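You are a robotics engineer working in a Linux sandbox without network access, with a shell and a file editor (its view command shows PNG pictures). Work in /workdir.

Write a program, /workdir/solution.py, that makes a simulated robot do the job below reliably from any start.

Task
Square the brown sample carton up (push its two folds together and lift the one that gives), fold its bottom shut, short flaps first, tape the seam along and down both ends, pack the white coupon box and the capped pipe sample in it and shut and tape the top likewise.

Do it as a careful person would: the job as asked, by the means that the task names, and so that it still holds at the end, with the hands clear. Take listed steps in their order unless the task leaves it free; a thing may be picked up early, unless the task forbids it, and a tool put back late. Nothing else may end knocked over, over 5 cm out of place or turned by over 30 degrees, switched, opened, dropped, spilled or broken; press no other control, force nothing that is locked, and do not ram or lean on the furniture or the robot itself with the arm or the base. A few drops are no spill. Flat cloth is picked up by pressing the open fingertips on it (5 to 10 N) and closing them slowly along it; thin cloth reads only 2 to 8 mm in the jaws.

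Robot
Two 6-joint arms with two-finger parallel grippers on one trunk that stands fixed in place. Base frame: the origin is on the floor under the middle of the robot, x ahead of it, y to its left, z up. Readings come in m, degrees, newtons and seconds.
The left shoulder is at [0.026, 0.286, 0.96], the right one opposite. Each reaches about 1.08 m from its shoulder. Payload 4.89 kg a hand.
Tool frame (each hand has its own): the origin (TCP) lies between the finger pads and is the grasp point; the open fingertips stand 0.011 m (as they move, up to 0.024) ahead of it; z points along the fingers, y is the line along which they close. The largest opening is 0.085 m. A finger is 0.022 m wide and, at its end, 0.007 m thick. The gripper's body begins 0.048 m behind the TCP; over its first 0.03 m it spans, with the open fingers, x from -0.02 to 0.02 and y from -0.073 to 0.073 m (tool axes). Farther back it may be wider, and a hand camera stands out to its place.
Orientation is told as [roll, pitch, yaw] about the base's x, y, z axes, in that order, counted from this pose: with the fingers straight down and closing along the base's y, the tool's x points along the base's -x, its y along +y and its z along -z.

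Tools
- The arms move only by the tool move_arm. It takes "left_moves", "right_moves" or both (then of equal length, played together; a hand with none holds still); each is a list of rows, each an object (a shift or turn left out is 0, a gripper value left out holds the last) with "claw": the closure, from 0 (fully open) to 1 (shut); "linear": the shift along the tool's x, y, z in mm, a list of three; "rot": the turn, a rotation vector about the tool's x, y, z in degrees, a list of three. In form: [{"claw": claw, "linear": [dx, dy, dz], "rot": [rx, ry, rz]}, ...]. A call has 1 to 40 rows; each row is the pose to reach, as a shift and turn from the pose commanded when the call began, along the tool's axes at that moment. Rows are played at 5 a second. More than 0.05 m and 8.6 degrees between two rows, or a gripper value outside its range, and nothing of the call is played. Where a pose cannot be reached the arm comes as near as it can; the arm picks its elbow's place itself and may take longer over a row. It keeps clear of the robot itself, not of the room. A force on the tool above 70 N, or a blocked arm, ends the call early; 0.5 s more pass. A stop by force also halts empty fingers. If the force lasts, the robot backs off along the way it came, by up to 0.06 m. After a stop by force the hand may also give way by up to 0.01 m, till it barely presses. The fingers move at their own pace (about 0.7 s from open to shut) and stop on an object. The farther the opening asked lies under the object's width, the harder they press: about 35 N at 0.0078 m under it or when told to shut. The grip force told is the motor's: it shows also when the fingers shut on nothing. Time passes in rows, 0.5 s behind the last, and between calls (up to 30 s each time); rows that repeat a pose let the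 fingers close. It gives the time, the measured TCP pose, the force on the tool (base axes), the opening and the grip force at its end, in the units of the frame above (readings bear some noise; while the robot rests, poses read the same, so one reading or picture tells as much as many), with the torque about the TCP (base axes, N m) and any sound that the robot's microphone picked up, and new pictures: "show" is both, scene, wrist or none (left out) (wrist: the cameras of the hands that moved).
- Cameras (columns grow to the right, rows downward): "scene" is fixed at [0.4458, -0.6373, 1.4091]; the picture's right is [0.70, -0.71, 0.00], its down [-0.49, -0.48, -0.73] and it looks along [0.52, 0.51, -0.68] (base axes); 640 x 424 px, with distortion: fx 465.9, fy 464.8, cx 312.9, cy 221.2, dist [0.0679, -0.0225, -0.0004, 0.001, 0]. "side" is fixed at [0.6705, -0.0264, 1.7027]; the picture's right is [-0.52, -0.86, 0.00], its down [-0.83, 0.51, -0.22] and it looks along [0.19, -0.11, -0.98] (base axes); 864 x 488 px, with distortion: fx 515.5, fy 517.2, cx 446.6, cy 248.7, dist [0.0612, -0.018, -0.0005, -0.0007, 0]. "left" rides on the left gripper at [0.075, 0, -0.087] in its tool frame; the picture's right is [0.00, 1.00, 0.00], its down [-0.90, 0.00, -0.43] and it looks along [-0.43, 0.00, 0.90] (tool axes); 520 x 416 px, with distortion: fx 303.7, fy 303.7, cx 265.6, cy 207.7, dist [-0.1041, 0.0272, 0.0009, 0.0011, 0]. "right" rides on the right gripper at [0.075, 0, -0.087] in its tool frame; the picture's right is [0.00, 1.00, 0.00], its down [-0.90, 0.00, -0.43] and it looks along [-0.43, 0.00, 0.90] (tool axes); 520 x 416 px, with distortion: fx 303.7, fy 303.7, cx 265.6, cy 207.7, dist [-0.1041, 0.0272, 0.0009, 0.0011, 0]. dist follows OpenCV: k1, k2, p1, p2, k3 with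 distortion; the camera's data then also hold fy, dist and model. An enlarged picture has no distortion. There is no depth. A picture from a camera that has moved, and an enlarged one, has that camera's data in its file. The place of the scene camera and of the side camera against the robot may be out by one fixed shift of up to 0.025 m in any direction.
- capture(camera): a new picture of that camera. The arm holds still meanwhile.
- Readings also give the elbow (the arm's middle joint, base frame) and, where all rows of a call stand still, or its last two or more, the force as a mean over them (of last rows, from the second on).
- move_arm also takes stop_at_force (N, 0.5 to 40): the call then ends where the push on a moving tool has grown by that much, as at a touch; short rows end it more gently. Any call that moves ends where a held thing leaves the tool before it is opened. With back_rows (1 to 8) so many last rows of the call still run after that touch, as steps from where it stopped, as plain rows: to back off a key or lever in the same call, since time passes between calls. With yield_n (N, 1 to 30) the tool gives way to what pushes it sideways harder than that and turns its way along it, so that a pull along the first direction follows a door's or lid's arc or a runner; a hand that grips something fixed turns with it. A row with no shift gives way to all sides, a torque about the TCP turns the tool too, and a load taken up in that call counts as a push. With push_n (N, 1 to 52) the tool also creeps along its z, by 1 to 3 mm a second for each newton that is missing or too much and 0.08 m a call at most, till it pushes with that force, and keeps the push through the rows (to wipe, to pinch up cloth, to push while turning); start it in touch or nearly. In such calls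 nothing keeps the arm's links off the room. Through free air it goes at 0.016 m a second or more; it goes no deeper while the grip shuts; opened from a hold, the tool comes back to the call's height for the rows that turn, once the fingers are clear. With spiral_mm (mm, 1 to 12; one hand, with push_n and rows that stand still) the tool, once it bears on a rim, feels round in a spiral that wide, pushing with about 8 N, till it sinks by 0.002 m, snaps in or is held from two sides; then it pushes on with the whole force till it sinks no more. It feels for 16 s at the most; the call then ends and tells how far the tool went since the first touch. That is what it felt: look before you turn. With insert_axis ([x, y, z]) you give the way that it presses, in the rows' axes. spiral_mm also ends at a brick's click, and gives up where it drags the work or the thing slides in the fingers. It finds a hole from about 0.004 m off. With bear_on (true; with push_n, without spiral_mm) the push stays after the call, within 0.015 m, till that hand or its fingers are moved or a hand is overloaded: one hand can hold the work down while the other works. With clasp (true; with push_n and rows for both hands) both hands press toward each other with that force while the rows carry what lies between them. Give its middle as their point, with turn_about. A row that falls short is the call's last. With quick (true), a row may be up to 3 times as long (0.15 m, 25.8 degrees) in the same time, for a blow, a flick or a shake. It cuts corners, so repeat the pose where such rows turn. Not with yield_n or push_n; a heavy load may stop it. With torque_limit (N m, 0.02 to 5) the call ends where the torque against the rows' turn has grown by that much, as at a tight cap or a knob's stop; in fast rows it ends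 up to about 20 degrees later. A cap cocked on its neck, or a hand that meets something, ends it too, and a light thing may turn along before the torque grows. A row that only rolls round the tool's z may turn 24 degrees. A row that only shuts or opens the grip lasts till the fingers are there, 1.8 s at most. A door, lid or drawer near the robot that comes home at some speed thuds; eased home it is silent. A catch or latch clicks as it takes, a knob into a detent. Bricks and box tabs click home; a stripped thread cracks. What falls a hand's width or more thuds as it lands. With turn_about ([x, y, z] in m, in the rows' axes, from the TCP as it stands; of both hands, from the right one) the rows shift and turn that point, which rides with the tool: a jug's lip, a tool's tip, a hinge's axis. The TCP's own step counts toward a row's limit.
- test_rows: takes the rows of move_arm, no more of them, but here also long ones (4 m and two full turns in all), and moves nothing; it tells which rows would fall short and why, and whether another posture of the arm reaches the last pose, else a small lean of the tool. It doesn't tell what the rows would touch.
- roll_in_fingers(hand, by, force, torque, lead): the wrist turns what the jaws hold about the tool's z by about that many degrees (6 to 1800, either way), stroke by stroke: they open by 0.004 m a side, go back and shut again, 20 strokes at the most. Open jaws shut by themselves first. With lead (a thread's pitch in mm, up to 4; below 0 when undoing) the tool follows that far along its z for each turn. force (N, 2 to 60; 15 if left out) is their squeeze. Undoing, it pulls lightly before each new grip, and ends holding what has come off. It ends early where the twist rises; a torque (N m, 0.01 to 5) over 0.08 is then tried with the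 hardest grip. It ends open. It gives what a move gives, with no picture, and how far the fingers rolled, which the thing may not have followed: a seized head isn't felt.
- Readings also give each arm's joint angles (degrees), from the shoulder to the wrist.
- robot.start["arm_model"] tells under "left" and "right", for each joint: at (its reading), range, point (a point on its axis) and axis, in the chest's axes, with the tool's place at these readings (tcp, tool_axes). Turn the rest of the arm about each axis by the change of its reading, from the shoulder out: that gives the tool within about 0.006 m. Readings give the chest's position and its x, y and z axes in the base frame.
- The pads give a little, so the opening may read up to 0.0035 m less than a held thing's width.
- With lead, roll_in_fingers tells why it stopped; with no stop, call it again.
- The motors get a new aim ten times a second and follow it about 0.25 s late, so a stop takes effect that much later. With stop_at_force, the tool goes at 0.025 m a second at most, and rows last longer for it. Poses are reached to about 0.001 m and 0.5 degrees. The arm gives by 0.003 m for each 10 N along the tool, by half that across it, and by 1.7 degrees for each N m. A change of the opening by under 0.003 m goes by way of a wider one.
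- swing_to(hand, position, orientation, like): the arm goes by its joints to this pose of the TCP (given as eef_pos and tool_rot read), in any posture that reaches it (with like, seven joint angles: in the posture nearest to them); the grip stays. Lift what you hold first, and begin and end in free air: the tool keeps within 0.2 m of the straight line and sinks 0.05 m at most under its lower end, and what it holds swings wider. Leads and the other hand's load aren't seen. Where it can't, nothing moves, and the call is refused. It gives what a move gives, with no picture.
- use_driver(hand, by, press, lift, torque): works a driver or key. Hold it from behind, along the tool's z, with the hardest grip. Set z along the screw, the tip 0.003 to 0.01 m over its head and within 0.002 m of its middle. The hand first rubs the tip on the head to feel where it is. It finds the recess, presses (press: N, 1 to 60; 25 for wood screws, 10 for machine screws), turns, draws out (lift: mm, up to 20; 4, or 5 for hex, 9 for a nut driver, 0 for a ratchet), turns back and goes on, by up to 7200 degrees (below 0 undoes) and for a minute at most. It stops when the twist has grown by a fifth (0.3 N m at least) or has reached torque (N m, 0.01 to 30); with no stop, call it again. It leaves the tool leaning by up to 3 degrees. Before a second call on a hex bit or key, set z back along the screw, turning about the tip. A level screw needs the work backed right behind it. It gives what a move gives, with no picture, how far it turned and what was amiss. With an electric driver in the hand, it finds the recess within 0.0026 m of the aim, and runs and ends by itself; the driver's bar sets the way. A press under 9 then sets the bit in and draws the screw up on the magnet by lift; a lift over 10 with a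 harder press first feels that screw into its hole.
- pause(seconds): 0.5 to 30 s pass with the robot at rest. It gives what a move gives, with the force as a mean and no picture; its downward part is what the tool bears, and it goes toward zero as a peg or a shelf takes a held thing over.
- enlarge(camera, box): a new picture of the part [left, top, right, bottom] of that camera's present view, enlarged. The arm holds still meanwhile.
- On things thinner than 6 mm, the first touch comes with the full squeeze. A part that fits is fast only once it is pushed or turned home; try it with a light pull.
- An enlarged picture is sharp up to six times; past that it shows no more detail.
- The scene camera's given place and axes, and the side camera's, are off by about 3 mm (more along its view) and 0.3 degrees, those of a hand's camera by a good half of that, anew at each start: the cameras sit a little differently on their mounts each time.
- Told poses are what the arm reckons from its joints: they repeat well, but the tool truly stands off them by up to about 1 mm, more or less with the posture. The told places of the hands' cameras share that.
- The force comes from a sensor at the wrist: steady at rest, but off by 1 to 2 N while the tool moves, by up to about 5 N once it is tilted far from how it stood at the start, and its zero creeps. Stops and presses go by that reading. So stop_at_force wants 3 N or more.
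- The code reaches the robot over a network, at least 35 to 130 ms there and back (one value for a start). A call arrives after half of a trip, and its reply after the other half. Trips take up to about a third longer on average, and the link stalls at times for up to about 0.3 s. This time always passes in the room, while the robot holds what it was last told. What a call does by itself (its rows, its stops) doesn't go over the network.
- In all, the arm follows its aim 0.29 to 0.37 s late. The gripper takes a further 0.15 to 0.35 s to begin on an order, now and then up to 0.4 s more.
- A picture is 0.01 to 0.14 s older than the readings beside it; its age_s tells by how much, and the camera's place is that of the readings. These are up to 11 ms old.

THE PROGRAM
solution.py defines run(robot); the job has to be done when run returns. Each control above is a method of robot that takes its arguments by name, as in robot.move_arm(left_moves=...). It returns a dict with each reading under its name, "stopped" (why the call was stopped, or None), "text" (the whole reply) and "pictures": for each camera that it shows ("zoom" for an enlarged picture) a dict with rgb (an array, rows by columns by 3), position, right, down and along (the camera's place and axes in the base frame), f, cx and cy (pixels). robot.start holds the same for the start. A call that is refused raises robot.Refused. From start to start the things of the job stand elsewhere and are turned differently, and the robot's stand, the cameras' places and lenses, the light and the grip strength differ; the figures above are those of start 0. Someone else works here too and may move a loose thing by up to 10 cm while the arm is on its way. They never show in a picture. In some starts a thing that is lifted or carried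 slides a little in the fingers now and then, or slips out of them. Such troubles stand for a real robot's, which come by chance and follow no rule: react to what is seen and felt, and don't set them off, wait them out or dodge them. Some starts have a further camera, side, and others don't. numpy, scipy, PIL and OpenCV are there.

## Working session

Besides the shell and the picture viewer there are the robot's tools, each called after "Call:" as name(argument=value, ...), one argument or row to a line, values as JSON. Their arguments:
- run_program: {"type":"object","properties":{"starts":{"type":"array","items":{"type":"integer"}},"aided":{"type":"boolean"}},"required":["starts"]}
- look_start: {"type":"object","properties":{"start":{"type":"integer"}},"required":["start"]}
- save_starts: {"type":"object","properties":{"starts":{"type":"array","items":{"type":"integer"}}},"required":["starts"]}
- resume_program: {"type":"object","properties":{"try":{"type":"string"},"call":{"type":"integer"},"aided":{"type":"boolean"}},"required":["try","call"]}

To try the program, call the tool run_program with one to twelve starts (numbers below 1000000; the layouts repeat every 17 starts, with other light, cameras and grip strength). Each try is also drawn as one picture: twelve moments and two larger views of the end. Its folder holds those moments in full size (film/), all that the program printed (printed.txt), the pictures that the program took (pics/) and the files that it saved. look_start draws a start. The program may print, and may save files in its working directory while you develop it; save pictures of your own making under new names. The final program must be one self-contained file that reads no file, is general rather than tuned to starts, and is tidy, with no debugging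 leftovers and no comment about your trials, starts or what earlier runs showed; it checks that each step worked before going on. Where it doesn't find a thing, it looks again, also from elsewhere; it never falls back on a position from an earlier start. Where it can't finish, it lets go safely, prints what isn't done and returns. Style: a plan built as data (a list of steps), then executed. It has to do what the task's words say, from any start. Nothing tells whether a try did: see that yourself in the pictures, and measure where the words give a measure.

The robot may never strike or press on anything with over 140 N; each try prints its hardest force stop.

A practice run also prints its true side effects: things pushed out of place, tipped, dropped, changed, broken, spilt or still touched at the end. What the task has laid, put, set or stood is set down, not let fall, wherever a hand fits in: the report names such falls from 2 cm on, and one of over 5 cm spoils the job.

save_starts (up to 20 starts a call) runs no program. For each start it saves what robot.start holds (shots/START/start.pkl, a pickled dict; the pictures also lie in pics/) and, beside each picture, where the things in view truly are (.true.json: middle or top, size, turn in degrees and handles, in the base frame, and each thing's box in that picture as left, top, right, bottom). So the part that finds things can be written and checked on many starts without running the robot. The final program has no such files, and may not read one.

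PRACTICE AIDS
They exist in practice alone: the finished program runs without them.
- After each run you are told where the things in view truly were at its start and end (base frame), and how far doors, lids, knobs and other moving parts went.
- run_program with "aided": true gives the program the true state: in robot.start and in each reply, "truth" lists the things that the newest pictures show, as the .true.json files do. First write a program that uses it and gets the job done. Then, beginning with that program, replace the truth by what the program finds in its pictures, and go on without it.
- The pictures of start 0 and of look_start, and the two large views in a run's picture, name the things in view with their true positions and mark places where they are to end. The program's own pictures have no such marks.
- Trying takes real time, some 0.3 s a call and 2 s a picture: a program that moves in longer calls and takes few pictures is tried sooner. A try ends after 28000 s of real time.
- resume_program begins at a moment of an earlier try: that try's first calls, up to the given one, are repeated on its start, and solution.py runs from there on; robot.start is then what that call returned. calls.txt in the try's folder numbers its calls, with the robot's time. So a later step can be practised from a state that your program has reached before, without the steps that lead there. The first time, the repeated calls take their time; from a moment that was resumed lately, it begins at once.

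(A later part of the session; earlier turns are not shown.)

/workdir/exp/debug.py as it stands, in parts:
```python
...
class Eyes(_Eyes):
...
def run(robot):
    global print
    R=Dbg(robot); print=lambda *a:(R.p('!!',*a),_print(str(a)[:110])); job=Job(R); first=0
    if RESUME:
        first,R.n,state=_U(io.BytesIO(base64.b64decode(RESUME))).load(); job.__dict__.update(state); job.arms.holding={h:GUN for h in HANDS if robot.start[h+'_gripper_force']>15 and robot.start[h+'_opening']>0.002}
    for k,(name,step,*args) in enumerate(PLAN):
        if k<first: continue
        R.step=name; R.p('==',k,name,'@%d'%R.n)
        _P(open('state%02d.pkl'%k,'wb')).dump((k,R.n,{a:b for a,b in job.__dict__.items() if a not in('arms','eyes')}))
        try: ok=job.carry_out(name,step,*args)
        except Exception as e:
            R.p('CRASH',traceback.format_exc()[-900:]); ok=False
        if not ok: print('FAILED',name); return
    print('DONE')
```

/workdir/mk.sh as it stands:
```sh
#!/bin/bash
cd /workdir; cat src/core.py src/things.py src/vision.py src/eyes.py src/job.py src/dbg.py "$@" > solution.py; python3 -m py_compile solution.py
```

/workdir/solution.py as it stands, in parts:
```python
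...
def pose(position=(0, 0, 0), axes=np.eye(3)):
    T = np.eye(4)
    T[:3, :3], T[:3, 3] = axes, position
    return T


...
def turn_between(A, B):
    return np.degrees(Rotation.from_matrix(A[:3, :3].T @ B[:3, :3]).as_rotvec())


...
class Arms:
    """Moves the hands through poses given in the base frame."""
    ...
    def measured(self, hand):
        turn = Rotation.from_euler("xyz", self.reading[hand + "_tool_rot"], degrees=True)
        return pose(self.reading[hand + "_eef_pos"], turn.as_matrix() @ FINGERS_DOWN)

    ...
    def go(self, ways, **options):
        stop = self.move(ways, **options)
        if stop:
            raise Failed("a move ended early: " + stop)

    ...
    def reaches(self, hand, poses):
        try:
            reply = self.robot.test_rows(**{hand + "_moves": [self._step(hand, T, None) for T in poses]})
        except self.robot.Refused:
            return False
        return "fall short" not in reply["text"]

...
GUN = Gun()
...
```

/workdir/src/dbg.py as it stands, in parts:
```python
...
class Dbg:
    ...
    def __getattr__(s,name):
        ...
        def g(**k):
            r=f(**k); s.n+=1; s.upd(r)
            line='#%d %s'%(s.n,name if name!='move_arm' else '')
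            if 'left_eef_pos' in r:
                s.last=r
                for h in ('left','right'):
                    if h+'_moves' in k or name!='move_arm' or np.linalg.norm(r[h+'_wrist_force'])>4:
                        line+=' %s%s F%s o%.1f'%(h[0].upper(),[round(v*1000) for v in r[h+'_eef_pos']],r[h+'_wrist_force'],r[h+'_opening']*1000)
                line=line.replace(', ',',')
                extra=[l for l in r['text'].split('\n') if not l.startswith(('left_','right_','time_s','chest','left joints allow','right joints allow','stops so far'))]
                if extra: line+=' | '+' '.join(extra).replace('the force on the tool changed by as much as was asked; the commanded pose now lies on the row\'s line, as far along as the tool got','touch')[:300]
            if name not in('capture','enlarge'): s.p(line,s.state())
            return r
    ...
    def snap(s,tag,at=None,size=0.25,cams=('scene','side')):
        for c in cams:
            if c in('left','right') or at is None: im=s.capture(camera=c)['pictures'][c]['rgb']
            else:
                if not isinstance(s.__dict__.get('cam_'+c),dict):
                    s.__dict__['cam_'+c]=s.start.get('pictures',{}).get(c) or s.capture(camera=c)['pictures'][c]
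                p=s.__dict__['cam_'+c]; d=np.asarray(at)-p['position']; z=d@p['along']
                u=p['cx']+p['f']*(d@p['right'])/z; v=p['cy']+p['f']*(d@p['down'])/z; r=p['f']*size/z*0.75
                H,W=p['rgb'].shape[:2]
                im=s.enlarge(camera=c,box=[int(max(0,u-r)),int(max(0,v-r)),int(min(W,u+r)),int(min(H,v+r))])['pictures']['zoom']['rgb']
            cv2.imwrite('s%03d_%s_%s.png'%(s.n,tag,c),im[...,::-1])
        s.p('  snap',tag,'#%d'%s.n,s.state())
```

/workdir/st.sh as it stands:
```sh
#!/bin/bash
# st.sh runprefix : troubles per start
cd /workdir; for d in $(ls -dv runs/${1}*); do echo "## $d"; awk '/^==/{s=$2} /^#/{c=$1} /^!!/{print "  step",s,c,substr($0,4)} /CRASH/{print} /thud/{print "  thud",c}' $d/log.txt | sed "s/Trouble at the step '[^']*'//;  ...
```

Call:
run_program(
  starts=[2,3,4,5,6,7,8,9],
  aided=true,
)

```text
start 2: the program crashed; ended at 0 s after 0 calls; force stops 0; side effects: none; picture: runs/033_start2/film.png
truly, at the start (base frame, m): brown sample carton middle [0.781, 0.004, 0.742], turned -99.0 degrees; white coupon box middle [0.809, 0.193, 0.756], turned -103.0 degrees; brown sample carton inside top [0.737, 0.011, 0.818], turned -99.0 degrees; capped pipe sample middle [0.73, 0.247, 0.762], turned 161.0 degrees; brown sample carton right wall middle [0.751, -0.179, 0.744], turned to 2.0 degrees (shut 90.0, open 0.0); brown sample carton right bottom flap middle [0.667, -0.165, 0.744], turned to -0.0 degrees (shut 90.0, open 0.0); brown sample carton back wall middle [0.757, -0.144, 0.751], turned to 178.0 degrees (shut 90.0, open 0.0); brown sample carton back bottom flap middle [0.669, -0.13, 0.751], turned to 0.0 degrees (shut 90.0, open 0.0); brown sample carton right top flap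 middle [0.835, -0.192, 0.744], turned to -0.0 degrees (shut 90.0, open 0.0); brown sample carton back top flap middle [0.845, -0.158, 0.751], turned to 0.0 degrees (shut 90.0, open 0.0); red tape gun middle [0.834, -0.436, 0.769], turned 10.0 degrees; brown sample carton left bottom flap middle [0.703, 0.052, 0.748], turned to 0.0 degrees (shut 90.0, open 0.0); brown sample carton front bottom flap middle [0.693, 0.018, 0.742], turned to 0.0 degrees (shut 90.0, open 0.0); brown sample carton front top flap middle [0.869, -0.01, 0.742], turned to 0.0 degrees (shut 90.0, open 0.0); brown sample carton left wall middle [0.786, 0.039, 0.748], turned to 2.0 degrees (shut 90.0, open 0.0); brown sample carton left top flap middle [0.87, 0.025, 0.748], turned to 0.0 degrees (shut 90.0, open 0.0)
truly, at the end (base frame, m): brown sample carton middle [0.781, 0.004, 0.742], turned -99.0 degrees; white coupon box middle [0.809, 0.193, 0.756], turned -103.0 degrees; brown sample carton inside top [0.737, 0.011, 0.818], turned -99.0 degrees; capped pipe sample middle [0.73, 0.247, 0.762], turned 161.0 degrees; brown sample carton right wall middle [0.751, -0.179, 0.744], turned to 2.0 degrees (shut 90.0, open 0.0); brown sample carton right bottom flap middle [0.667, -0.165, 0.744], turned to -0.0 degrees (shut 90.0, open 0.0); brown sample carton back wall middle [0.757, -0.144, 0.751], turned to 178.0 degrees (shut 90.0, open 0.0); brown sample carton back bottom flap middle [0.669, -0.13, 0.751], turned to 0.0 degrees (shut 90.0, open 0.0); brown sample carton right top flap middle [0.835, -0.192, 0.744], turned to -0.0 degrees (shut 90.0, open 0.0); brown sample carton back top flap middle [0.845, -0.158, 0.751], turned to 0.0 degrees (shut 90.0, open 0.0); red tape gun middle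 [0.834, -0.436, 0.769], turned 10.0 degrees; brown sample carton left bottom flap middle [0.703, 0.052, 0.748], turned to 0.0 degrees (shut 90.0, open 0.0); brown sample carton front bottom flap middle [0.693, 0.018, 0.742], turned to 0.0 degrees (shut 90.0, open 0.0); brown sample carton front top flap middle [0.869, -0.01, 0.742], turned to 0.0 degrees (shut 90.0, open 0.0); brown sample carton left wall middle [0.786, 0.039, 0.748], turned to 2.0 degrees (shut 90.0, open 0.0); brown sample carton left top flap middle [0.87, 0.025, 0.748], turned to 0.0 degrees (shut 90.0, open 0.0)
truly, parts that move: brown sample carton right wall turns from 90 (shut) to 0 (open) degrees: 2 at the start, 2 to 2 on the way, 2 at the end; brown sample carton right bottom flap turns from 90 (shut) to 0 (open) degrees: -0 at the start, -0 to -0 on the way, -0 at the end; brown sample carton back wall turns from 90 (shut) to 0 (open) degrees: 178 at the start, 178 to 178 on the way, 178 at the end; brown sample carton back bottom flap turns from 90 (shut) to 0 (open) degrees: 0 at the start, 0 to 0 on the way, 0 at the end; brown sample carton right top flap turns from 90 (shut) to 0 (open) degrees: -0 at the start, -0 to -0 on the way, -0 at the end; brown sample carton back top flap turns from 90 (shut) to 0 (open) degrees: 0 at the start, 0 to 0 on the way, 0 at the end; brown sample carton left bottom flap turns from 90 (shut) to 0 (open) degrees: 0 at the start, 0 to 0 on the way, 0 at the end; brown sample carton front bottom flap turns from 90 (shut) to 0 (open) degrees: 0 at the start, 0 to 0 on the way, 0 at the end
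Traceback (most recent call last):
  File "solution.py", line 1169, in run
    R.step=name; R.p('==',k,name,'@%d'%R.n)
                 ~~~^^^^^^^^^^^^^^^^^^^^^^^
  File "solution.py", line 1080, in p
    print(*a,file=s.log,flush=True)
    ~~~~~^^^^^^^^^^^^^^^^^^^^^^^^^^
TypeError: run.<locals>.<lambda>() got an unexpected keyword argument 'file'

start 3: the program crashed; ended at 0 s after 0 calls; force stops 0; side effects: none; picture: runs/033_start3/film.png
truly, at the start (base frame, m): brown sample carton middle [0.701, -0.291, 0.742], turned -73.0 degrees; white coupon box middle [0.844, -0.059, 0.756], turned 67.0 degrees; brown sample carton inside top [0.658, -0.304, 0.818], turned -73.0 degrees; capped pipe sample middle [0.651, -0.096, 0.762], turned -170.0 degrees; brown sample carton front bottom flap middle [0.616, -0.317, 0.742], turned to 0.0 degrees (shut 90.0, open 0.0); brown sample carton left bottom flap middle [0.609, -0.283, 0.748], turned to 0.0 degrees (shut 90.0, open 0.0); brown sample carton back bottom flap middle [0.66, -0.461, 0.751], turned to 0.0 degrees (shut 90.0, open 0.0); brown sample carton left wall middle [0.69, -0.258, 0.748], turned to 2.0 degrees (shut 90.0, open 0.0); brown sample carton back wall middle [0.745, -0.434, 0.751], turned to 178.0 degrees (shut 90.0, open 0.0); brown sample carton left top flap middle [0.771, -0.233, 0.748], turned to 0.0 degrees (shut 90.0, open 0.0); brown sample carton front top flap middle [0.785, -0.265, 0.742], turned to 0.0 degrees (shut 90.0, open 0.0); brown sample carton back top flap middle [0.83, -0.408, 0.751], turned to 0.0 degrees (shut 90.0, open 0.0)
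truly, at the end (base frame, m): brown sample carton middle [0.701, -0.291, 0.742], turned -73.0 degrees; white coupon box middle [0.844, -0.059, 0.756], turned 67.0 degrees; brown sample carton inside top [0.658, -0.304, 0.818], turned -73.0 degrees; capped pipe sample middle [0.651, -0.096, 0.762], turned -170.0 degrees; brown sample carton front bottom flap middle [0.616, -0.317, 0.742], turned to 0.0 degrees (shut 90.0, open 0.0); brown sample carton left bottom flap middle [0.609, -0.283, 0.748], turned to 0.0 degrees (shut 90.0, open 0.0); brown sample carton back bottom flap middle [0.66, -0.461, 0.751], turned to 0.0 degrees (shut 90.0, open 0.0); brown sample carton left wall middle [0.69, -0.258, 0.748], turned to 2.0 degrees (shut 90.0, open 0.0); brown sample carton back wall middle [0.745, -0.434, 0.751], turned to 178.0 degrees (shut 90.0, open 0.0); brown sample carton left top flap middle [0.771, -0.233, 0.748], turned to 0.0 degrees (shut 90.0, open 0.0); brown sample carton front top flap middle [0.785, -0.265, 0.742], turned to 0.0 degrees (shut 90.0, open 0.0); brown sample carton back top flap middle [0.83, -0.408, 0.751], turned to 0.0 degrees (shut 90.0, open 0.0)
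truly, parts that move: brown sample carton front bottom flap turns from 90 (shut) to 0 (open) degrees: 0 at the start, 0 to 0 on the way, 0 at the end; brown sample carton left bottom flap turns from 90 (shut) to 0 (open) degrees: 0 at the start, 0 to 0 on the way, 0 at the end; brown sample carton back bottom flap turns from 90 (shut) to 0 (open) degrees: 0 at the start, 0 to 0 on the way, 0 at the end; brown sample carton left wall turns from 90 (shut) to 0 (open) degrees: 2 at the start, 2 to 2 on the way, 2 at the end; brown sample carton back wall turns from 90 (shut) to 0 (open) degrees: 178 at the start, 178 to 178 on the way, 178 at the end; brown sample carton left top flap turns from 90 (shut) to 0 (open) degrees: 0 at the start, 0 to 0 on the way, 0 at the end; brown sample carton front top flap turns from 90 (shut) to 0 (open) degrees: 0 at the start, 0 to 0 on the way, 0 at the end; brown sample carton back top flap turns from 90 (shut) to 0 (open) degrees: 0 at the start, 0 to 0 on the way, 0 at the end
Traceback (most recent call last):
  File "solution.py", line 1169, in run
    R.step=name; R.p('==',k,name,'@%d'%R.n)
                 ~~~^^^^^^^^^^^^^^^^^^^^^^^
  File "solution.py", line 1080, in p
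    print(*a,file=s.log,flush=True)
    ~~~~~^^^^^^^^^^^^^^^^^^^^^^^^^^
TypeError: run.<locals>.<lambda>() got an unexpected keyword argument 'file'

start 4: the program crashed; ended at 0 s after 0 calls; force stops 0; side effects: none; picture: runs/033_start4/film.png
truly, at the start (base frame, m): brown sample carton middle [0.857, -0.057, 0.742], turned -83.0 degrees; white coupon box middle [0.998, 0.248, 0.756], turned -28.0 degrees; brown sample carton inside top [0.813, -0.062, 0.818], turned -83.0 degrees; capped pipe sample middle [0.815, 0.23, 0.762], turned -21.0 degrees; brown sample carton front bottom flap middle [0.769, -0.067, 0.742], turned to 0.0 degrees (shut 90.0, open 0.0); brown sample carton left bottom flap middle [0.768, -0.032, 0.748], turned to 0.0 degrees (shut 90.0, open 0.0); brown sample carton back bottom flap middle [0.787, -0.216, 0.751], turned to 0.0 degrees (shut 90.0, open 0.0); brown sample carton right bottom flap middle [0.795, -0.25, 0.744], turned to -0.0 degrees (shut 90.0, open 0.0); brown sample carton left wall middle [0.853, -0.022, 0.748], turned to 2.0 degrees (shut 90.0, open 0.0); brown sample carton back wall middle [0.875, -0.205, 0.751], turned to 178.0 degrees (shut 90.0, open 0.0)
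truly, at the end (base frame, m): brown sample carton middle [0.857, -0.057, 0.742], turned -83.0 degrees; white coupon box middle [0.998, 0.248, 0.756], turned -28.0 degrees; brown sample carton inside top [0.813, -0.062, 0.818], turned -83.0 degrees; capped pipe sample middle [0.815, 0.23, 0.762], turned -21.0 degrees; brown sample carton front bottom flap middle [0.769, -0.067, 0.742], turned to 0.0 degrees (shut 90.0, open 0.0); brown sample carton left bottom flap middle [0.768, -0.032, 0.748], turned to 0.0 degrees (shut 90.0, open 0.0); brown sample carton back bottom flap middle [0.787, -0.216, 0.751], turned to 0.0 degrees (shut 90.0, open 0.0); brown sample carton right bottom flap middle [0.795, -0.25, 0.744], turned to -0.0 degrees (shut 90.0, open 0.0); brown sample carton left wall middle [0.853, -0.022, 0.748], turned to 2.0 degrees (shut 90.0, open 0.0); brown sample carton back wall middle [0.875, -0.205, 0.751], turned to 178.0 degrees (shut 90.0, open 0.0)
truly, parts that move: brown sample carton front bottom flap turns from 90 (shut) to 0 (open) degrees: 0 at the start, 0 to 0 on the way, 0 at the end; brown sample carton left bottom flap turns from 90 (shut) to 0 (open) degrees: 0 at the start, 0 to 0 on the way, 0 at the end; brown sample carton back bottom flap turns from 90 (shut) to 0 (open) degrees: 0 at the start, 0 to 0 on the way, 0 at the end; brown sample carton right bottom flap turns from 90 (shut) to 0 (open) degrees: -0 at the start, -0 to -0 on the way, -0 at the end; brown sample carton left wall turns from 90 (shut) to 0 (open) degrees: 2 at the start, 2 to 2 on the way, 2 at the end; brown sample carton back wall turns from 90 (shut) to 0 (open) degrees: 178 at the start, 178 to 178 on the way, 178 at the end
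Traceback (most recent call last):
  File "solution.py", line 1169, in run
    R.step=name; R.p('==',k,name,'@%d'%R.n)
                 ~~~^^^^^^^^^^^^^^^^^^^^^^^
  File "solution.py", line 1080, in p
    print(*a,file=s.log,flush=True)
    ~~~~~^^^^^^^^^^^^^^^^^^^^^^^^^^
TypeError: run.<locals>.<lambda>() got an unexpected keyword argument 'file'

start 5: the program crashed; ended at 0 s after 0 calls; force stops 0; side effects: none; picture: runs/033_start5/film.png
truly, at the start (base frame, m): brown sample carton middle [0.765, -0.081, 0.742], turned -55.0 degrees; white coupon box middle [0.888, 0.122, 0.756], turned -102.0 degrees; brown sample carton inside top [0.729, -0.106, 0.818], turned -55.0 degrees; capped pipe sample middle [0.744, 0.186, 0.762], turned -25.0 degrees; brown sample carton front bottom flap middle [0.692, -0.131, 0.742], turned to 0.0 degrees (shut 90.0, open 0.0); brown sample carton left bottom flap middle [0.676, -0.1, 0.748], turned to 0.0 degrees (shut 90.0, open 0.0); brown sample carton back bottom flap middle [0.777, -0.255, 0.751], turned to 0.0 degrees (shut 90.0, open 0.0); brown sample carton right bottom flap middle [0.801, -0.281, 0.744], turned to -0.0 degrees (shut 90.0, open 0.0); brown sample carton left wall middle [0.745, -0.052, 0.748], turned to 2.0 degrees (shut 90.0, open 0.0); brown sample carton left top flap middle [0.815, -0.004, 0.748], turned to 0.0 degrees (shut 90.0, open 0.0); brown sample carton back wall middle [0.851, -0.204, 0.751], turned to 178.0 degrees (shut 90.0, open 0.0); brown sample carton front top flap middle [0.839, -0.03, 0.742], turned to 0.0 degrees (shut 90.0, open 0.0); red tape gun middle [0.876, -0.468, 0.769], turned 26.0 degrees
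truly, at the end (base frame, m): brown sample carton middle [0.765, -0.081, 0.742], turned -55.0 degrees; white coupon box middle [0.888, 0.122, 0.756], turned -102.0 degrees; brown sample carton inside top [0.729, -0.106, 0.818], turned -55.0 degrees; capped pipe sample middle [0.744, 0.186, 0.762], turned -25.0 degrees; brown sample carton front bottom flap middle [0.692, -0.131, 0.742], turned to 0.0 degrees (shut 90.0, open 0.0); brown sample carton left bottom flap middle [0.676, -0.1, 0.748], turned to 0.0 degrees (shut 90.0, open 0.0); brown sample carton back bottom flap middle [0.777, -0.255, 0.751], turned to 0.0 degrees (shut 90.0, open 0.0); brown sample carton right bottom flap middle [0.801, -0.281, 0.744], turned to -0.0 degrees (shut 90.0, open 0.0); brown sample carton left wall middle [0.745, -0.052, 0.748], turned to 2.0 degrees (shut 90.0, open 0.0); brown sample carton left top flap middle [0.815, -0.004, 0.748], turned to 0.0 degrees (shut 90.0, open 0.0); brown sample carton back wall middle [0.851, -0.204, 0.751], turned to 178.0 degrees (shut 90.0, open 0.0); brown sample carton front top flap middle [0.839, -0.03, 0.742], turned to 0.0 degrees (shut 90.0, open 0.0); red tape gun middle [0.876, -0.468, 0.769], turned 26.0 degrees
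truly, parts that move: brown sample carton front bottom flap turns from 90 (shut) to 0 (open) degrees: 0 at the start, 0 to 0 on the way, 0 at the end; brown sample carton left bottom flap turns from 90 (shut) to 0 (open) degrees: 0 at the start, 0 to 0 on the way, 0 at the end; brown sample carton back bottom flap turns from 90 (shut) to 0 (open) degrees: 0 at the start, 0 to 0 on the way, 0 at the end; brown sample carton right bottom flap turns from 90 (shut) to 0 (open) degrees: -0 at the start, -0 to -0 on the way, -0 at the end; brown sample carton left wall turns from 90 (shut) to 0 (open) degrees: 2 at the start, 2 to 2 on the way, 2 at the end; brown sample carton left top flap turns from 90 (shut) to 0 (open) degrees: 0 at the start, 0 to 0 on the way, 0 at the end; brown sample carton back wall turns from 90 (shut) to 0 (open) degrees: 178 at the start, 178 to 178 on the way, 178 at the end; brown sample carton front top flap turns from 90 (shut) to 0 (open) degrees: 0 at the start, 0 to 0 on the way, 0 at the end
Traceback (most recent call last):
  File "solution.py", line 1169, in run
    R.step=name; R.p('==',k,name,'@%d'%R.n)
                 ~~~^^^^^^^^^^^^^^^^^^^^^^^
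  File "solution.py", line 1080, in p
    print(*a,file=s.log,flush=True)
    ~~~~~^^^^^^^^^^^^^^^^^^^^^^^^^^
TypeError: run.<locals>.<lambda>() got an unexpected keyword argument 'file'

start 6: the program crashed; ended at 0 s after 0 calls; force stops 0; side effects: none; picture: runs/033_start6/film.png
truly, at the start (base frame, m): brown sample carton middle [0.806, -0.134, 0.742], turned -117.0 degrees; white coupon box middle [0.94, 0.062, 0.756], turned -16.0 degrees; brown sample carton inside top [0.767, -0.114, 0.818], turned -117.0 degrees; capped pipe sample middle [0.783, 0.182, 0.762], turned -20.0 degrees; brown sample carton right bottom flap middle [0.647, -0.261, 0.744], turned to -0.0 degrees (shut 90.0, open 0.0); brown sample carton back bottom flap middle [0.659, -0.228, 0.751], turned to 0.0 degrees (shut 90.0, open 0.0); brown sample carton right wall middle [0.723, -0.299, 0.744], turned to 2.0 degrees (shut 90.0, open 0.0); brown sample carton back wall middle [0.739, -0.268, 0.751], turned to 178.0 degrees (shut 90.0, open 0.0); brown sample carton right top flap middle [0.798, -0.337, 0.744], turned to -0.0 degrees (shut 90.0, open 0.0); brown sample carton back top flap middle [0.818, -0.308, 0.751], turned to 0.0 degrees (shut 90.0, open 0.0); brown sample carton front bottom flap middle [0.727, -0.094, 0.742], turned to 0.0 degrees (shut 90.0, open 0.0); brown sample carton left bottom flap middle [0.746, -0.064, 0.748], turned to 0.0 degrees (shut 90.0, open 0.0); brown sample carton left wall middle [0.822, -0.103, 0.748], turned to 2.0 degrees (shut 90.0, open 0.0); red tape gun middle [0.818, -0.575, 0.769], turned 17.0 degrees; brown sample carton front top flap middle [0.886, -0.174, 0.742], turned to 0.0 degrees (shut 90.0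, open 0.0)
truly, at the end (base frame, m): brown sample carton middle [0.806, -0.134, 0.742], turned -117.0 degrees; white coupon box middle [0.94, 0.062, 0.756], turned -16.0 degrees; brown sample carton inside top [0.767, -0.114, 0.818], turned -117.0 degrees; capped pipe sample middle [0.783, 0.182, 0.762], turned -20.0 degrees; brown sample carton right bottom flap middle [0.647, -0.261, 0.744], turned to -0.0 degrees (shut 90.0, open 0.0); brown sample carton back bottom flap middle [0.659, -0.228, 0.751], turned to 0.0 degrees (shut 90.0, open 0.0); brown sample carton right wall middle [0.723, -0.299, 0.744], turned to 2.0 degrees (shut 90.0, open 0.0); brown sample carton back wall middle [0.739, -0.268, 0.751], turned to 178.0 degrees (shut 90.0, open 0.0); brown sample carton right top flap middle [0.798, -0.337, 0.744], turned to -0.0 degrees (shut 90.0, open 0.0); brown sample carton back top flap middle [0.818, -0.308, 0.751], turned to 0.0 degrees (shut 90.0, open 0.0); brown sample carton front bottom flap middle [0.727, -0.094, 0.742], turned to 0.0 degrees (shut 90.0, open 0.0); brown sample carton left bottom flap middle [0.746, -0.064, 0.748], turned to 0.0 degrees (shut 90.0, open 0.0); brown sample carton left wall middle [0.822, -0.103, 0.748], turned to 2.0 degrees (shut 90.0, open 0.0); red tape gun middle [0.818, -0.575, 0.769], turned 17.0 degrees; brown sample carton front top flap middle [0.886, -0.174, 0.742], turned to 0.0 degrees (shut 90.0, open 0.0)
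truly, parts that move: brown sample carton right bottom flap turns from 90 (shut) to 0 (open) degrees: -0 at the start, -0 to -0 on the way, -0 at the end; brown sample carton back bottom flap turns from 90 (shut) to 0 (open) degrees: 0 at the start, 0 to 0 on the way, 0 at the end; brown sample carton right wall turns from 90 (shut) to 0 (open) degrees: 2 at the start, 2 to 2 on the way, 2 at the end; brown sample carton back wall turns from 90 (shut) to 0 (open) degrees: 178 at the start, 178 to 178 on the way, 178 at the end; brown sample carton right top flap turns from 90 (shut) to 0 (open) degrees: -0 at the start, -0 to -0 on the way, -0 at the end; brown sample carton back top flap turns from 90 (shut) to 0 (open) degrees: 0 at the start, 0 to 0 on the way, 0 at the end; brown sample carton front bottom flap turns from 90 (shut) to 0 (open) degrees: 0 at the start, 0 to 0 on the way, 0 at the end; brown sample carton left bottom flap turns from 90 (shut) to 0 (open) degrees: 0 at the start, 0 to 0 on the way, 0 at the end
Traceback (most recent call last):
  File "solution.py", line 1169, in run
    R.step=name; R.p('==',k,name,'@%d'%R.n)
                 ~~~^^^^^^^^^^^^^^^^^^^^^^^
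  File "solution.py", line 1080, in p
    print(*a,file=s.log,flush=True)
    ~~~~~^^^^^^^^^^^^^^^^^^^^^^^^^^
TypeError: run.<locals>.<lambda>() got an unexpected keyword argument 'file'

start 7: the program crashed; ended at 0 s after 0 calls; force stops 0; side effects: none; picture: runs/033_start7/film.png
truly, at the start (base frame, m): brown sample carton middle [0.804, -0.144, 0.742], turned -80.0 degrees; white coupon box middle [0.867, 0.025, 0.756], turned -179.0 degrees; brown sample carton inside top [0.76, -0.152, 0.818], turned -80.0 degrees; capped pipe sample middle [0.691, 0.097, 0.762], turned -112.0 degrees; brown sample carton back bottom flap middle [0.741, -0.307, 0.751], turned to 0.0 degrees (shut 90.0, open 0.0); brown sample carton front bottom flap middle [0.716, -0.159, 0.742], turned to 0.0 degrees (shut 90.0, open 0.0); brown sample carton left bottom flap middle [0.714, -0.124, 0.748], turned to 0.0 degrees (shut 90.0, open 0.0); brown sample carton back wall middle [0.829, -0.292, 0.751], turned to 178.0 degrees (shut 90.0, open 0.0); brown sample carton left wall middle [0.798, -0.11, 0.748], turned to 2.0 degrees (shut 90.0, open 0.0)
truly, at the end (base frame, m): brown sample carton middle [0.804, -0.144, 0.742], turned -80.0 degrees; white coupon box middle [0.867, 0.025, 0.756], turned -179.0 degrees; brown sample carton inside top [0.76, -0.152, 0.818], turned -80.0 degrees; capped pipe sample middle [0.691, 0.097, 0.762], turned -112.0 degrees; brown sample carton back bottom flap middle [0.741, -0.307, 0.751], turned to 0.0 degrees (shut 90.0, open 0.0); brown sample carton front bottom flap middle [0.716, -0.159, 0.742], turned to 0.0 degrees (shut 90.0, open 0.0); brown sample carton left bottom flap middle [0.714, -0.124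, 0.748], turned to 0.0 degrees (shut 90.0, open 0.0); brown sample carton back wall middle [0.829, -0.292, 0.751], turned to 178.0 degrees (shut 90.0, open 0.0); brown sample carton left wall middle [0.798, -0.11, 0.748], turned to 2.0 degrees (shut 90.0, open 0.0)
truly, parts that move: brown sample carton back bottom flap turns from 90 (shut) to 0 (open) degrees: 0 at the start, 0 to 0 on the way, 0 at the end; brown sample carton front bottom flap turns from 90 (shut) to 0 (open) degrees: 0 at the start, 0 to 0 on the way, 0 at the end; brown sample carton left bottom flap turns from 90 (shut) to 0 (open) degrees: 0 at the start, 0 to 0 on the way, 0 at the end; brown sample carton back wall turns from 90 (shut) to 0 (open) degrees: 178 at the start, 178 to 178 on the way, 178 at the end; brown sample carton left wall turns from 90 (shut) to 0 (open) degrees: 2 at the start, 2 to 2 on the way, 2 at the end
Traceback (most recent call last):
  File "solution.py", line 1169, in run
    R.step=name; R.p('==',k,name,'@%d'%R.n)
                 ~~~^^^^^^^^^^^^^^^^^^^^^^^
  File "solution.py", line 1080, in p
    print(*a,file=s.log,flush=True)
    ~~~~~^^^^^^^^^^^^^^^^^^^^^^^^^^
TypeError: run.<locals>.<lambda>() got an unexpected keyword argument 'file'

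start 8: the program crashed; ended at 0 s after 0 calls; force stops 0; side effects: none; picture: runs/033_start8/film.png
truly, at the start (base frame, m): brown sample carton middle [0.777, -0.087, 0.742], turned -112.0 degrees; white coupon box middle [0.692, 0.123, 0.756], turned -117.0 degrees; brown sample carton inside top [0.735, -0.071, 0.818], turned -112.0 degrees; capped pipe sample middle [0.913, 0.104, 0.762], turned 90.0 degrees; brown sample carton back wall middle [0.721, -0.226, 0.751], turned to 178.0 degrees (shut 90.0, open 0.0); brown sample carton right bottom flap middle [0.629, -0.227, 0.744], turned to -0.0 degrees (shut 90.0, open 0.0); brown sample carton back top flap middle [0.803, -0.259, 0.751], turned to 0.0 degrees (shut 90.0, open 0.0); brown sample carton back bottom flap middle [0.639, -0.193, 0.751], turned to 0.0 degrees (shut 90.0, open 0.0); red tape gun middle [0.839, -0.435, 0.769], turned 26.0 degrees; brown sample carton left bottom flap middle [0.711, -0.023, 0.748], turned to 0.0 degrees (shut 90.0, open 0.0); brown sample carton front top flap middle [0.859, -0.12, 0.742], turned to 0.0 degrees (shut 90.0, open 0.0); brown sample carton front bottom flap middle [0.694, -0.054, 0.742], turned to 0.0 degrees (shut 90.0, open 0.0); brown sample carton left wall middle [0.79, -0.055, 0.748], turned to 2.0 degrees (shut 90.0, open 0.0); brown sample carton left top flap middle [0.869, -0.086, 0.748], turned to 0.0 degrees (shut 90.0, open 0.0)
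truly, at the end (base frame, m): brown sample carton middle [0.777, -0.087, 0.742], turned -112.0 degrees; white coupon box middle [0.692, 0.123, 0.756], turned -117.0 degrees; brown sample carton inside top [0.735, -0.071, 0.818], turned -112.0 degrees; capped pipe sample middle [0.913, 0.104, 0.762], turned 90.0 degrees; brown sample carton back wall middle [0.721, -0.226, 0.751], turned to 178.0 degrees (shut 90.0, open 0.0); brown sample carton right bottom flap middle [0.629, -0.227, 0.744], turned to -0.0 degrees (shut 90.0, open 0.0); brown sample carton back top flap middle [0.803, -0.259, 0.751], turned to 0.0 degrees (shut 90.0, open 0.0); brown sample carton back bottom flap middle [0.639, -0.193, 0.751], turned to 0.0 degrees (shut 90.0, open 0.0); red tape gun middle [0.839, -0.435, 0.769], turned 26.0 degrees; brown sample carton left bottom flap middle [0.711, -0.023, 0.748], turned to 0.0 degrees (shut 90.0, open 0.0); brown sample carton front top flap middle [0.859, -0.12, 0.742], turned to 0.0 degrees (shut 90.0, open 0.0); brown sample carton front bottom flap middle [0.694, -0.054, 0.742], turned to 0.0 degrees (shut 90.0, open 0.0); brown sample carton left wall middle [0.79, -0.055, 0.748], turned to 2.0 degrees (shut 90.0, open 0.0); brown sample carton left top flap middle [0.869, -0.086, 0.748], turned to 0.0 degrees (shut 90.0, open 0.0)
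truly, parts that move: brown sample carton back wall turns from 90 (shut) to 0 (open) degrees: 178 at the start, 178 to 178 on the way, 178 at the end; brown sample carton right bottom flap turns from 90 (shut) to 0 (open) degrees: -0 at the start, -0 to -0 on the way, -0 at the end; brown sample carton back top flap turns from 90 (shut) to 0 (open) degrees: 0 at the start, 0 to 0 on the way, 0 at the end; brown sample carton back bottom flap turns from 90 (shut) to 0 (open) degrees: 0 at the start, 0 to 0 on the way, 0 at the end; brown sample carton left bottom flap turns from 90 (shut) to 0 (open) degrees: 0 at the start, 0 to 0 on the way, 0 at the end; brown sample carton front top flap turns from 90 (shut) to 0 (open) degrees: 0 at the start, 0 to 0 on the way, 0 at the end; brown sample carton front bottom flap turns from 90 (shut) to 0 (open) degrees: 0 at the start, 0 to 0 on the way, 0 at the end; brown sample carton left wall turns from 90 (shut) to 0 (open) degrees: 2 at the start, 2 to 2 on the way, 2 at the end
Traceback (most recent call last):
  File "solution.py", line 1169, in run
    R.step=name; R.p('==',k,name,'@%d'%R.n)
                 ~~~^^^^^^^^^^^^^^^^^^^^^^^
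  File "solution.py", line 1080, in p
    print(*a,file=s.log,flush=True)
    ~~~~~^^^^^^^^^^^^^^^^^^^^^^^^^^
TypeError: run.<locals>.<lambda>() got an unexpected keyword argument 'file'

start 9: the program crashed; ended at 0 s after 0 calls; force stops 0; side effects: none; picture: runs/033_start9/film.png
truly, at the start (base frame, m): brown sample carton middle [0.849, -0.163, 0.742], turned -103.0 degrees; white coupon box middle [0.785, 0.046, 0.756], turned -173.0 degrees; brown sample carton inside top [0.805, -0.153, 0.818], turned -103.0 degrees; capped pipe sample middle [0.803, 0.13, 0.762], turned -56.0 degrees; brown sample carton back bottom flap middle [0.729, -0.29, 0.751], turned to 0.0 degrees (shut 90.0, open 0.0); brown sample carton right bottom flap middle [0.725, -0.325, 0.744], turned to -0.0 degrees (shut 90.0, open 0.0); brown sample carton left bottom flap middle [0.773, -0.11, 0.748], turned to 0.0 degrees (shut 90.0, open 0.0); brown sample carton front bottom flap middle [0.762, -0.144, 0.742], turned to 0.0 degrees (shut 90.0, open 0.0); brown sample carton left wall middle [0.856, -0.129, 0.748], turned to 2.0 degrees (shut 90.0, open 0.0); brown sample carton back wall middle [0.816, -0.309, 0.751], turned to 178.0 degrees (shut 90.0, open 0.0); brown sample carton right wall middle [0.808, -0.344, 0.744], turned to 2.0 degrees (shut 90.0, open 0.0)
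truly, at the end (base frame, m): brown sample carton middle [0.849, -0.163, 0.742], turned -103.0 degrees; white coupon box middle [0.785, 0.046, 0.756], turned -173.0 degrees; brown sample carton inside top [0.805, -0.153, 0.818], turned -103.0 degrees; capped pipe sample middle [0.803, 0.13, 0.762], turned -56.0 degrees; brown sample carton back bottom flap middle [0.729, -0.29, 0.751], turned to 0.0 degrees (shut 90.0, open 0.0); brown sample carton right bottom flap middle [0.725, -0.325, 0.744], turned to -0.0 degrees (shut 90.0, open 0.0); brown sample carton left bottom flap middle [0.773, -0.11, 0.748], turned to 0.0 degrees (shut 90.0, open 0.0); brown sample carton front bottom flap middle [0.762, -0.144, 0.742], turned to 0.0 degrees (shut 90.0, open 0.0); brown sample carton left wall middle [0.856, -0.129, 0.748], turned to 2.0 degrees (shut 90.0, open 0.0); brown sample carton back wall middle [0.816, -0.309, 0.751], turned to 178.0 degrees (shut 90.0, open 0.0); brown sample carton right wall middle [0.808, -0.344, 0.744], turned to 2.0 degrees (shut 90.0, open 0.0)
truly, parts that move: brown sample carton back bottom flap turns from 90 (shut) to 0 (open) degrees: 0 at the start, 0 to 0 on the way, 0 at the end; brown sample carton right bottom flap turns from 90 (shut) to 0 (open) degrees: -0 at the start, -0 to -0 on the way, -0 at the end; brown sample carton left bottom flap turns from 90 (shut) to 0 (open) degrees: 0 at the start, 0 to 0 on the way, 0 at the end; brown sample carton front bottom flap turns from 90 (shut) to 0 (open) degrees: 0 at the start, 0 to 0 on the way, 0 at the end; brown sample carton left wall turns from 90 (shut) to 0 (open) degrees: 2 at the start, 2 to 2 on the way, 2 at the end; brown sample carton back wall turns from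 90 (shut) to 0 (open) degrees: 178 at the start, 178 to 178 on the way, 178 at the end; brown sample carton right wall turns from 90 (shut) to 0 (open) degrees: 2 at the start, 2 to 2 on the way, 2 at the end
Traceback (most recent call last):
  File "solution.py", line 1169, in run
    R.step=name; R.p('==',k,name,'@%d'%R.n)
                 ~~~^^^^^^^^^^^^^^^^^^^^^^^
  File "solution.py", line 1080, in p
    print(*a,file=s.log,flush=True)
    ~~~~~^^^^^^^^^^^^^^^^^^^^^^^^^^
TypeError: run.<locals>.<lambda>() got an unexpected keyword argument 'file'
```

```bash
cd /workdir && sed -i 's/        print(\*a,file=s.log,flush=True)/        _print(*a,file=s.log,flush=True)/' src/dbg.py && cat > mock.py <<'E'
# smoke test: runs solution.py against a kinematic mock with stub eyes
import sys,os,pickle,numpy as np,importlib.util
sys.path.insert(0,'/workdir'); import kin
os.makedirs('/tmp/mock',exist_ok=True); os.chdir('/tmp/mock')
spec=importlib.util.spec_from_file_location('sol','/workdir/solution.py'); S=importlib.util.module_from_spec(spec); sys.modules['sol']=S; spec.loader.exec_module(S)
from scipy.spatial.transform import Rotation as Ro
class Robot:
    class Refused(Exception): pass
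    def __init__(s):
        s.start=kin.S; s.q={h:kin.q0(h) for h in S.HANDS}; s.T={h:kin.fk(h,s.q[h]) for h in S.HANDS}; s.o={h:.085 for h in S.HANDS}; s.n=0; s.rows=0
    def poses(s,h,rows): return [s.T[h]@S.pose(np.array(r['linear'])/1000,Ro.from_rotvec(np.radians(r['rot'])).as_matrix()) for r in rows]
    def reply(s,text=''):
        r=dict(text=text,stopped=None,pictures=kin.S['pictures'])
        for h in S.HANDS: r.update({h+'_eef_pos':s.T[h][:3,3].tolist(),h+'_tool_rot':Ro.from_matrix(s.T[h][:3,:3]@S.FINGERS_DOWN).as_euler('xyz',degrees=True),h+'_wrist_force':[0,0,0],h+'_moment':[0,0,0],h+'_opening':s.o[h],h+'_gripper_force':0})
        return r
    def move_arm(s,**k):
        s.n+=1
        for h in S.HANDS:
            rows=k.get(h+'_moves')
            if not rows: continue
            assert len(rows)<=40; A=s.T[h]; w=0
            for T in s.poses(h,rows):
                assert np.linalg.norm((T-A)[:3,3])<=.05 and np.linalg.norm(S.turn_between(A,T))<=8.6; A=T
                s.q[h],e,_=kin.ik(h,T,s.q[h]); w=max(w,e)
            if w>.003: print('  reach',h,sys._getframe(4).f_code.co_name,sys._getframe(3).f_code.co_name,T[:3,3],round(w,3))
            s.T[h]=T
            if 'claw' in rows[-1]: s.o[h]=max(.022,.085*(1-rows[-1]['claw']))
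        return s.reply('heard: rip snap')
    def test_rows(s,**k):
        (n,rows),=k.items(); h=n[:-6]; q=s.q[h]
        for T in s.poses(h,rows):
            q,e,_=kin.ik(h,T,q)
            if e>.002: return dict(text='fall short')
        return dict(text='ok')
    def capture(s,camera): return dict(pictures=kin.S['pictures'])
    def pause(s,**k): return s.reply()
exec(open('/workdir/exp/stubs.py').read())
r=Robot(); S.run(r); print('mock calls',r.n); os.system('grep -A12 CRASH log.txt')
E
cat > exp/stubs.py <<'E'
P={S.BOX:np.array([.844,-.059,67]),S.PIPE:np.array([.651,-.096,0]),S.GUN:np.array([.76,-.62,5.])}
S.Eyes.find_carton=lambda s,shapes,guess,*a,**k:(shapes[3 if shapes[0].corner==S.FLAT and len(shapes)>3 else 0],np.array([.72,-.36,17]) if guess is None else np.array(guess))
def ft(s,thing,*a,**k):
    if sys._getframe(2).f_code.co_name=='set_aside': P[thing]=np.array([*s.arms.told['left'][:2,3],0])
    return P[thing]
S.Eyes.find_thing=ft
S.Eyes.gun_in_hand=lambda s:S.GUN.grasp
S.Arms.check_grip=lambda *a:None
S.Arms.press_down=lambda s,h,at,f:s.go({h:at(0)})
def force(s,h):
    f=sys._getframe(1).f_locals
    return 7*f['normal'] if 'normal' in f else np.zeros(3)
S.Arms.force=force
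E
./mk.sh exp/debug.py && time python3 mock.py
```

```text
  reach right stand_up go [ 0.5803 -0.2576  0.7921] 0.016
('DONE',)
mock calls 231
real	0m3.787s
user	0m3.898s
sys	0m0.064s
```

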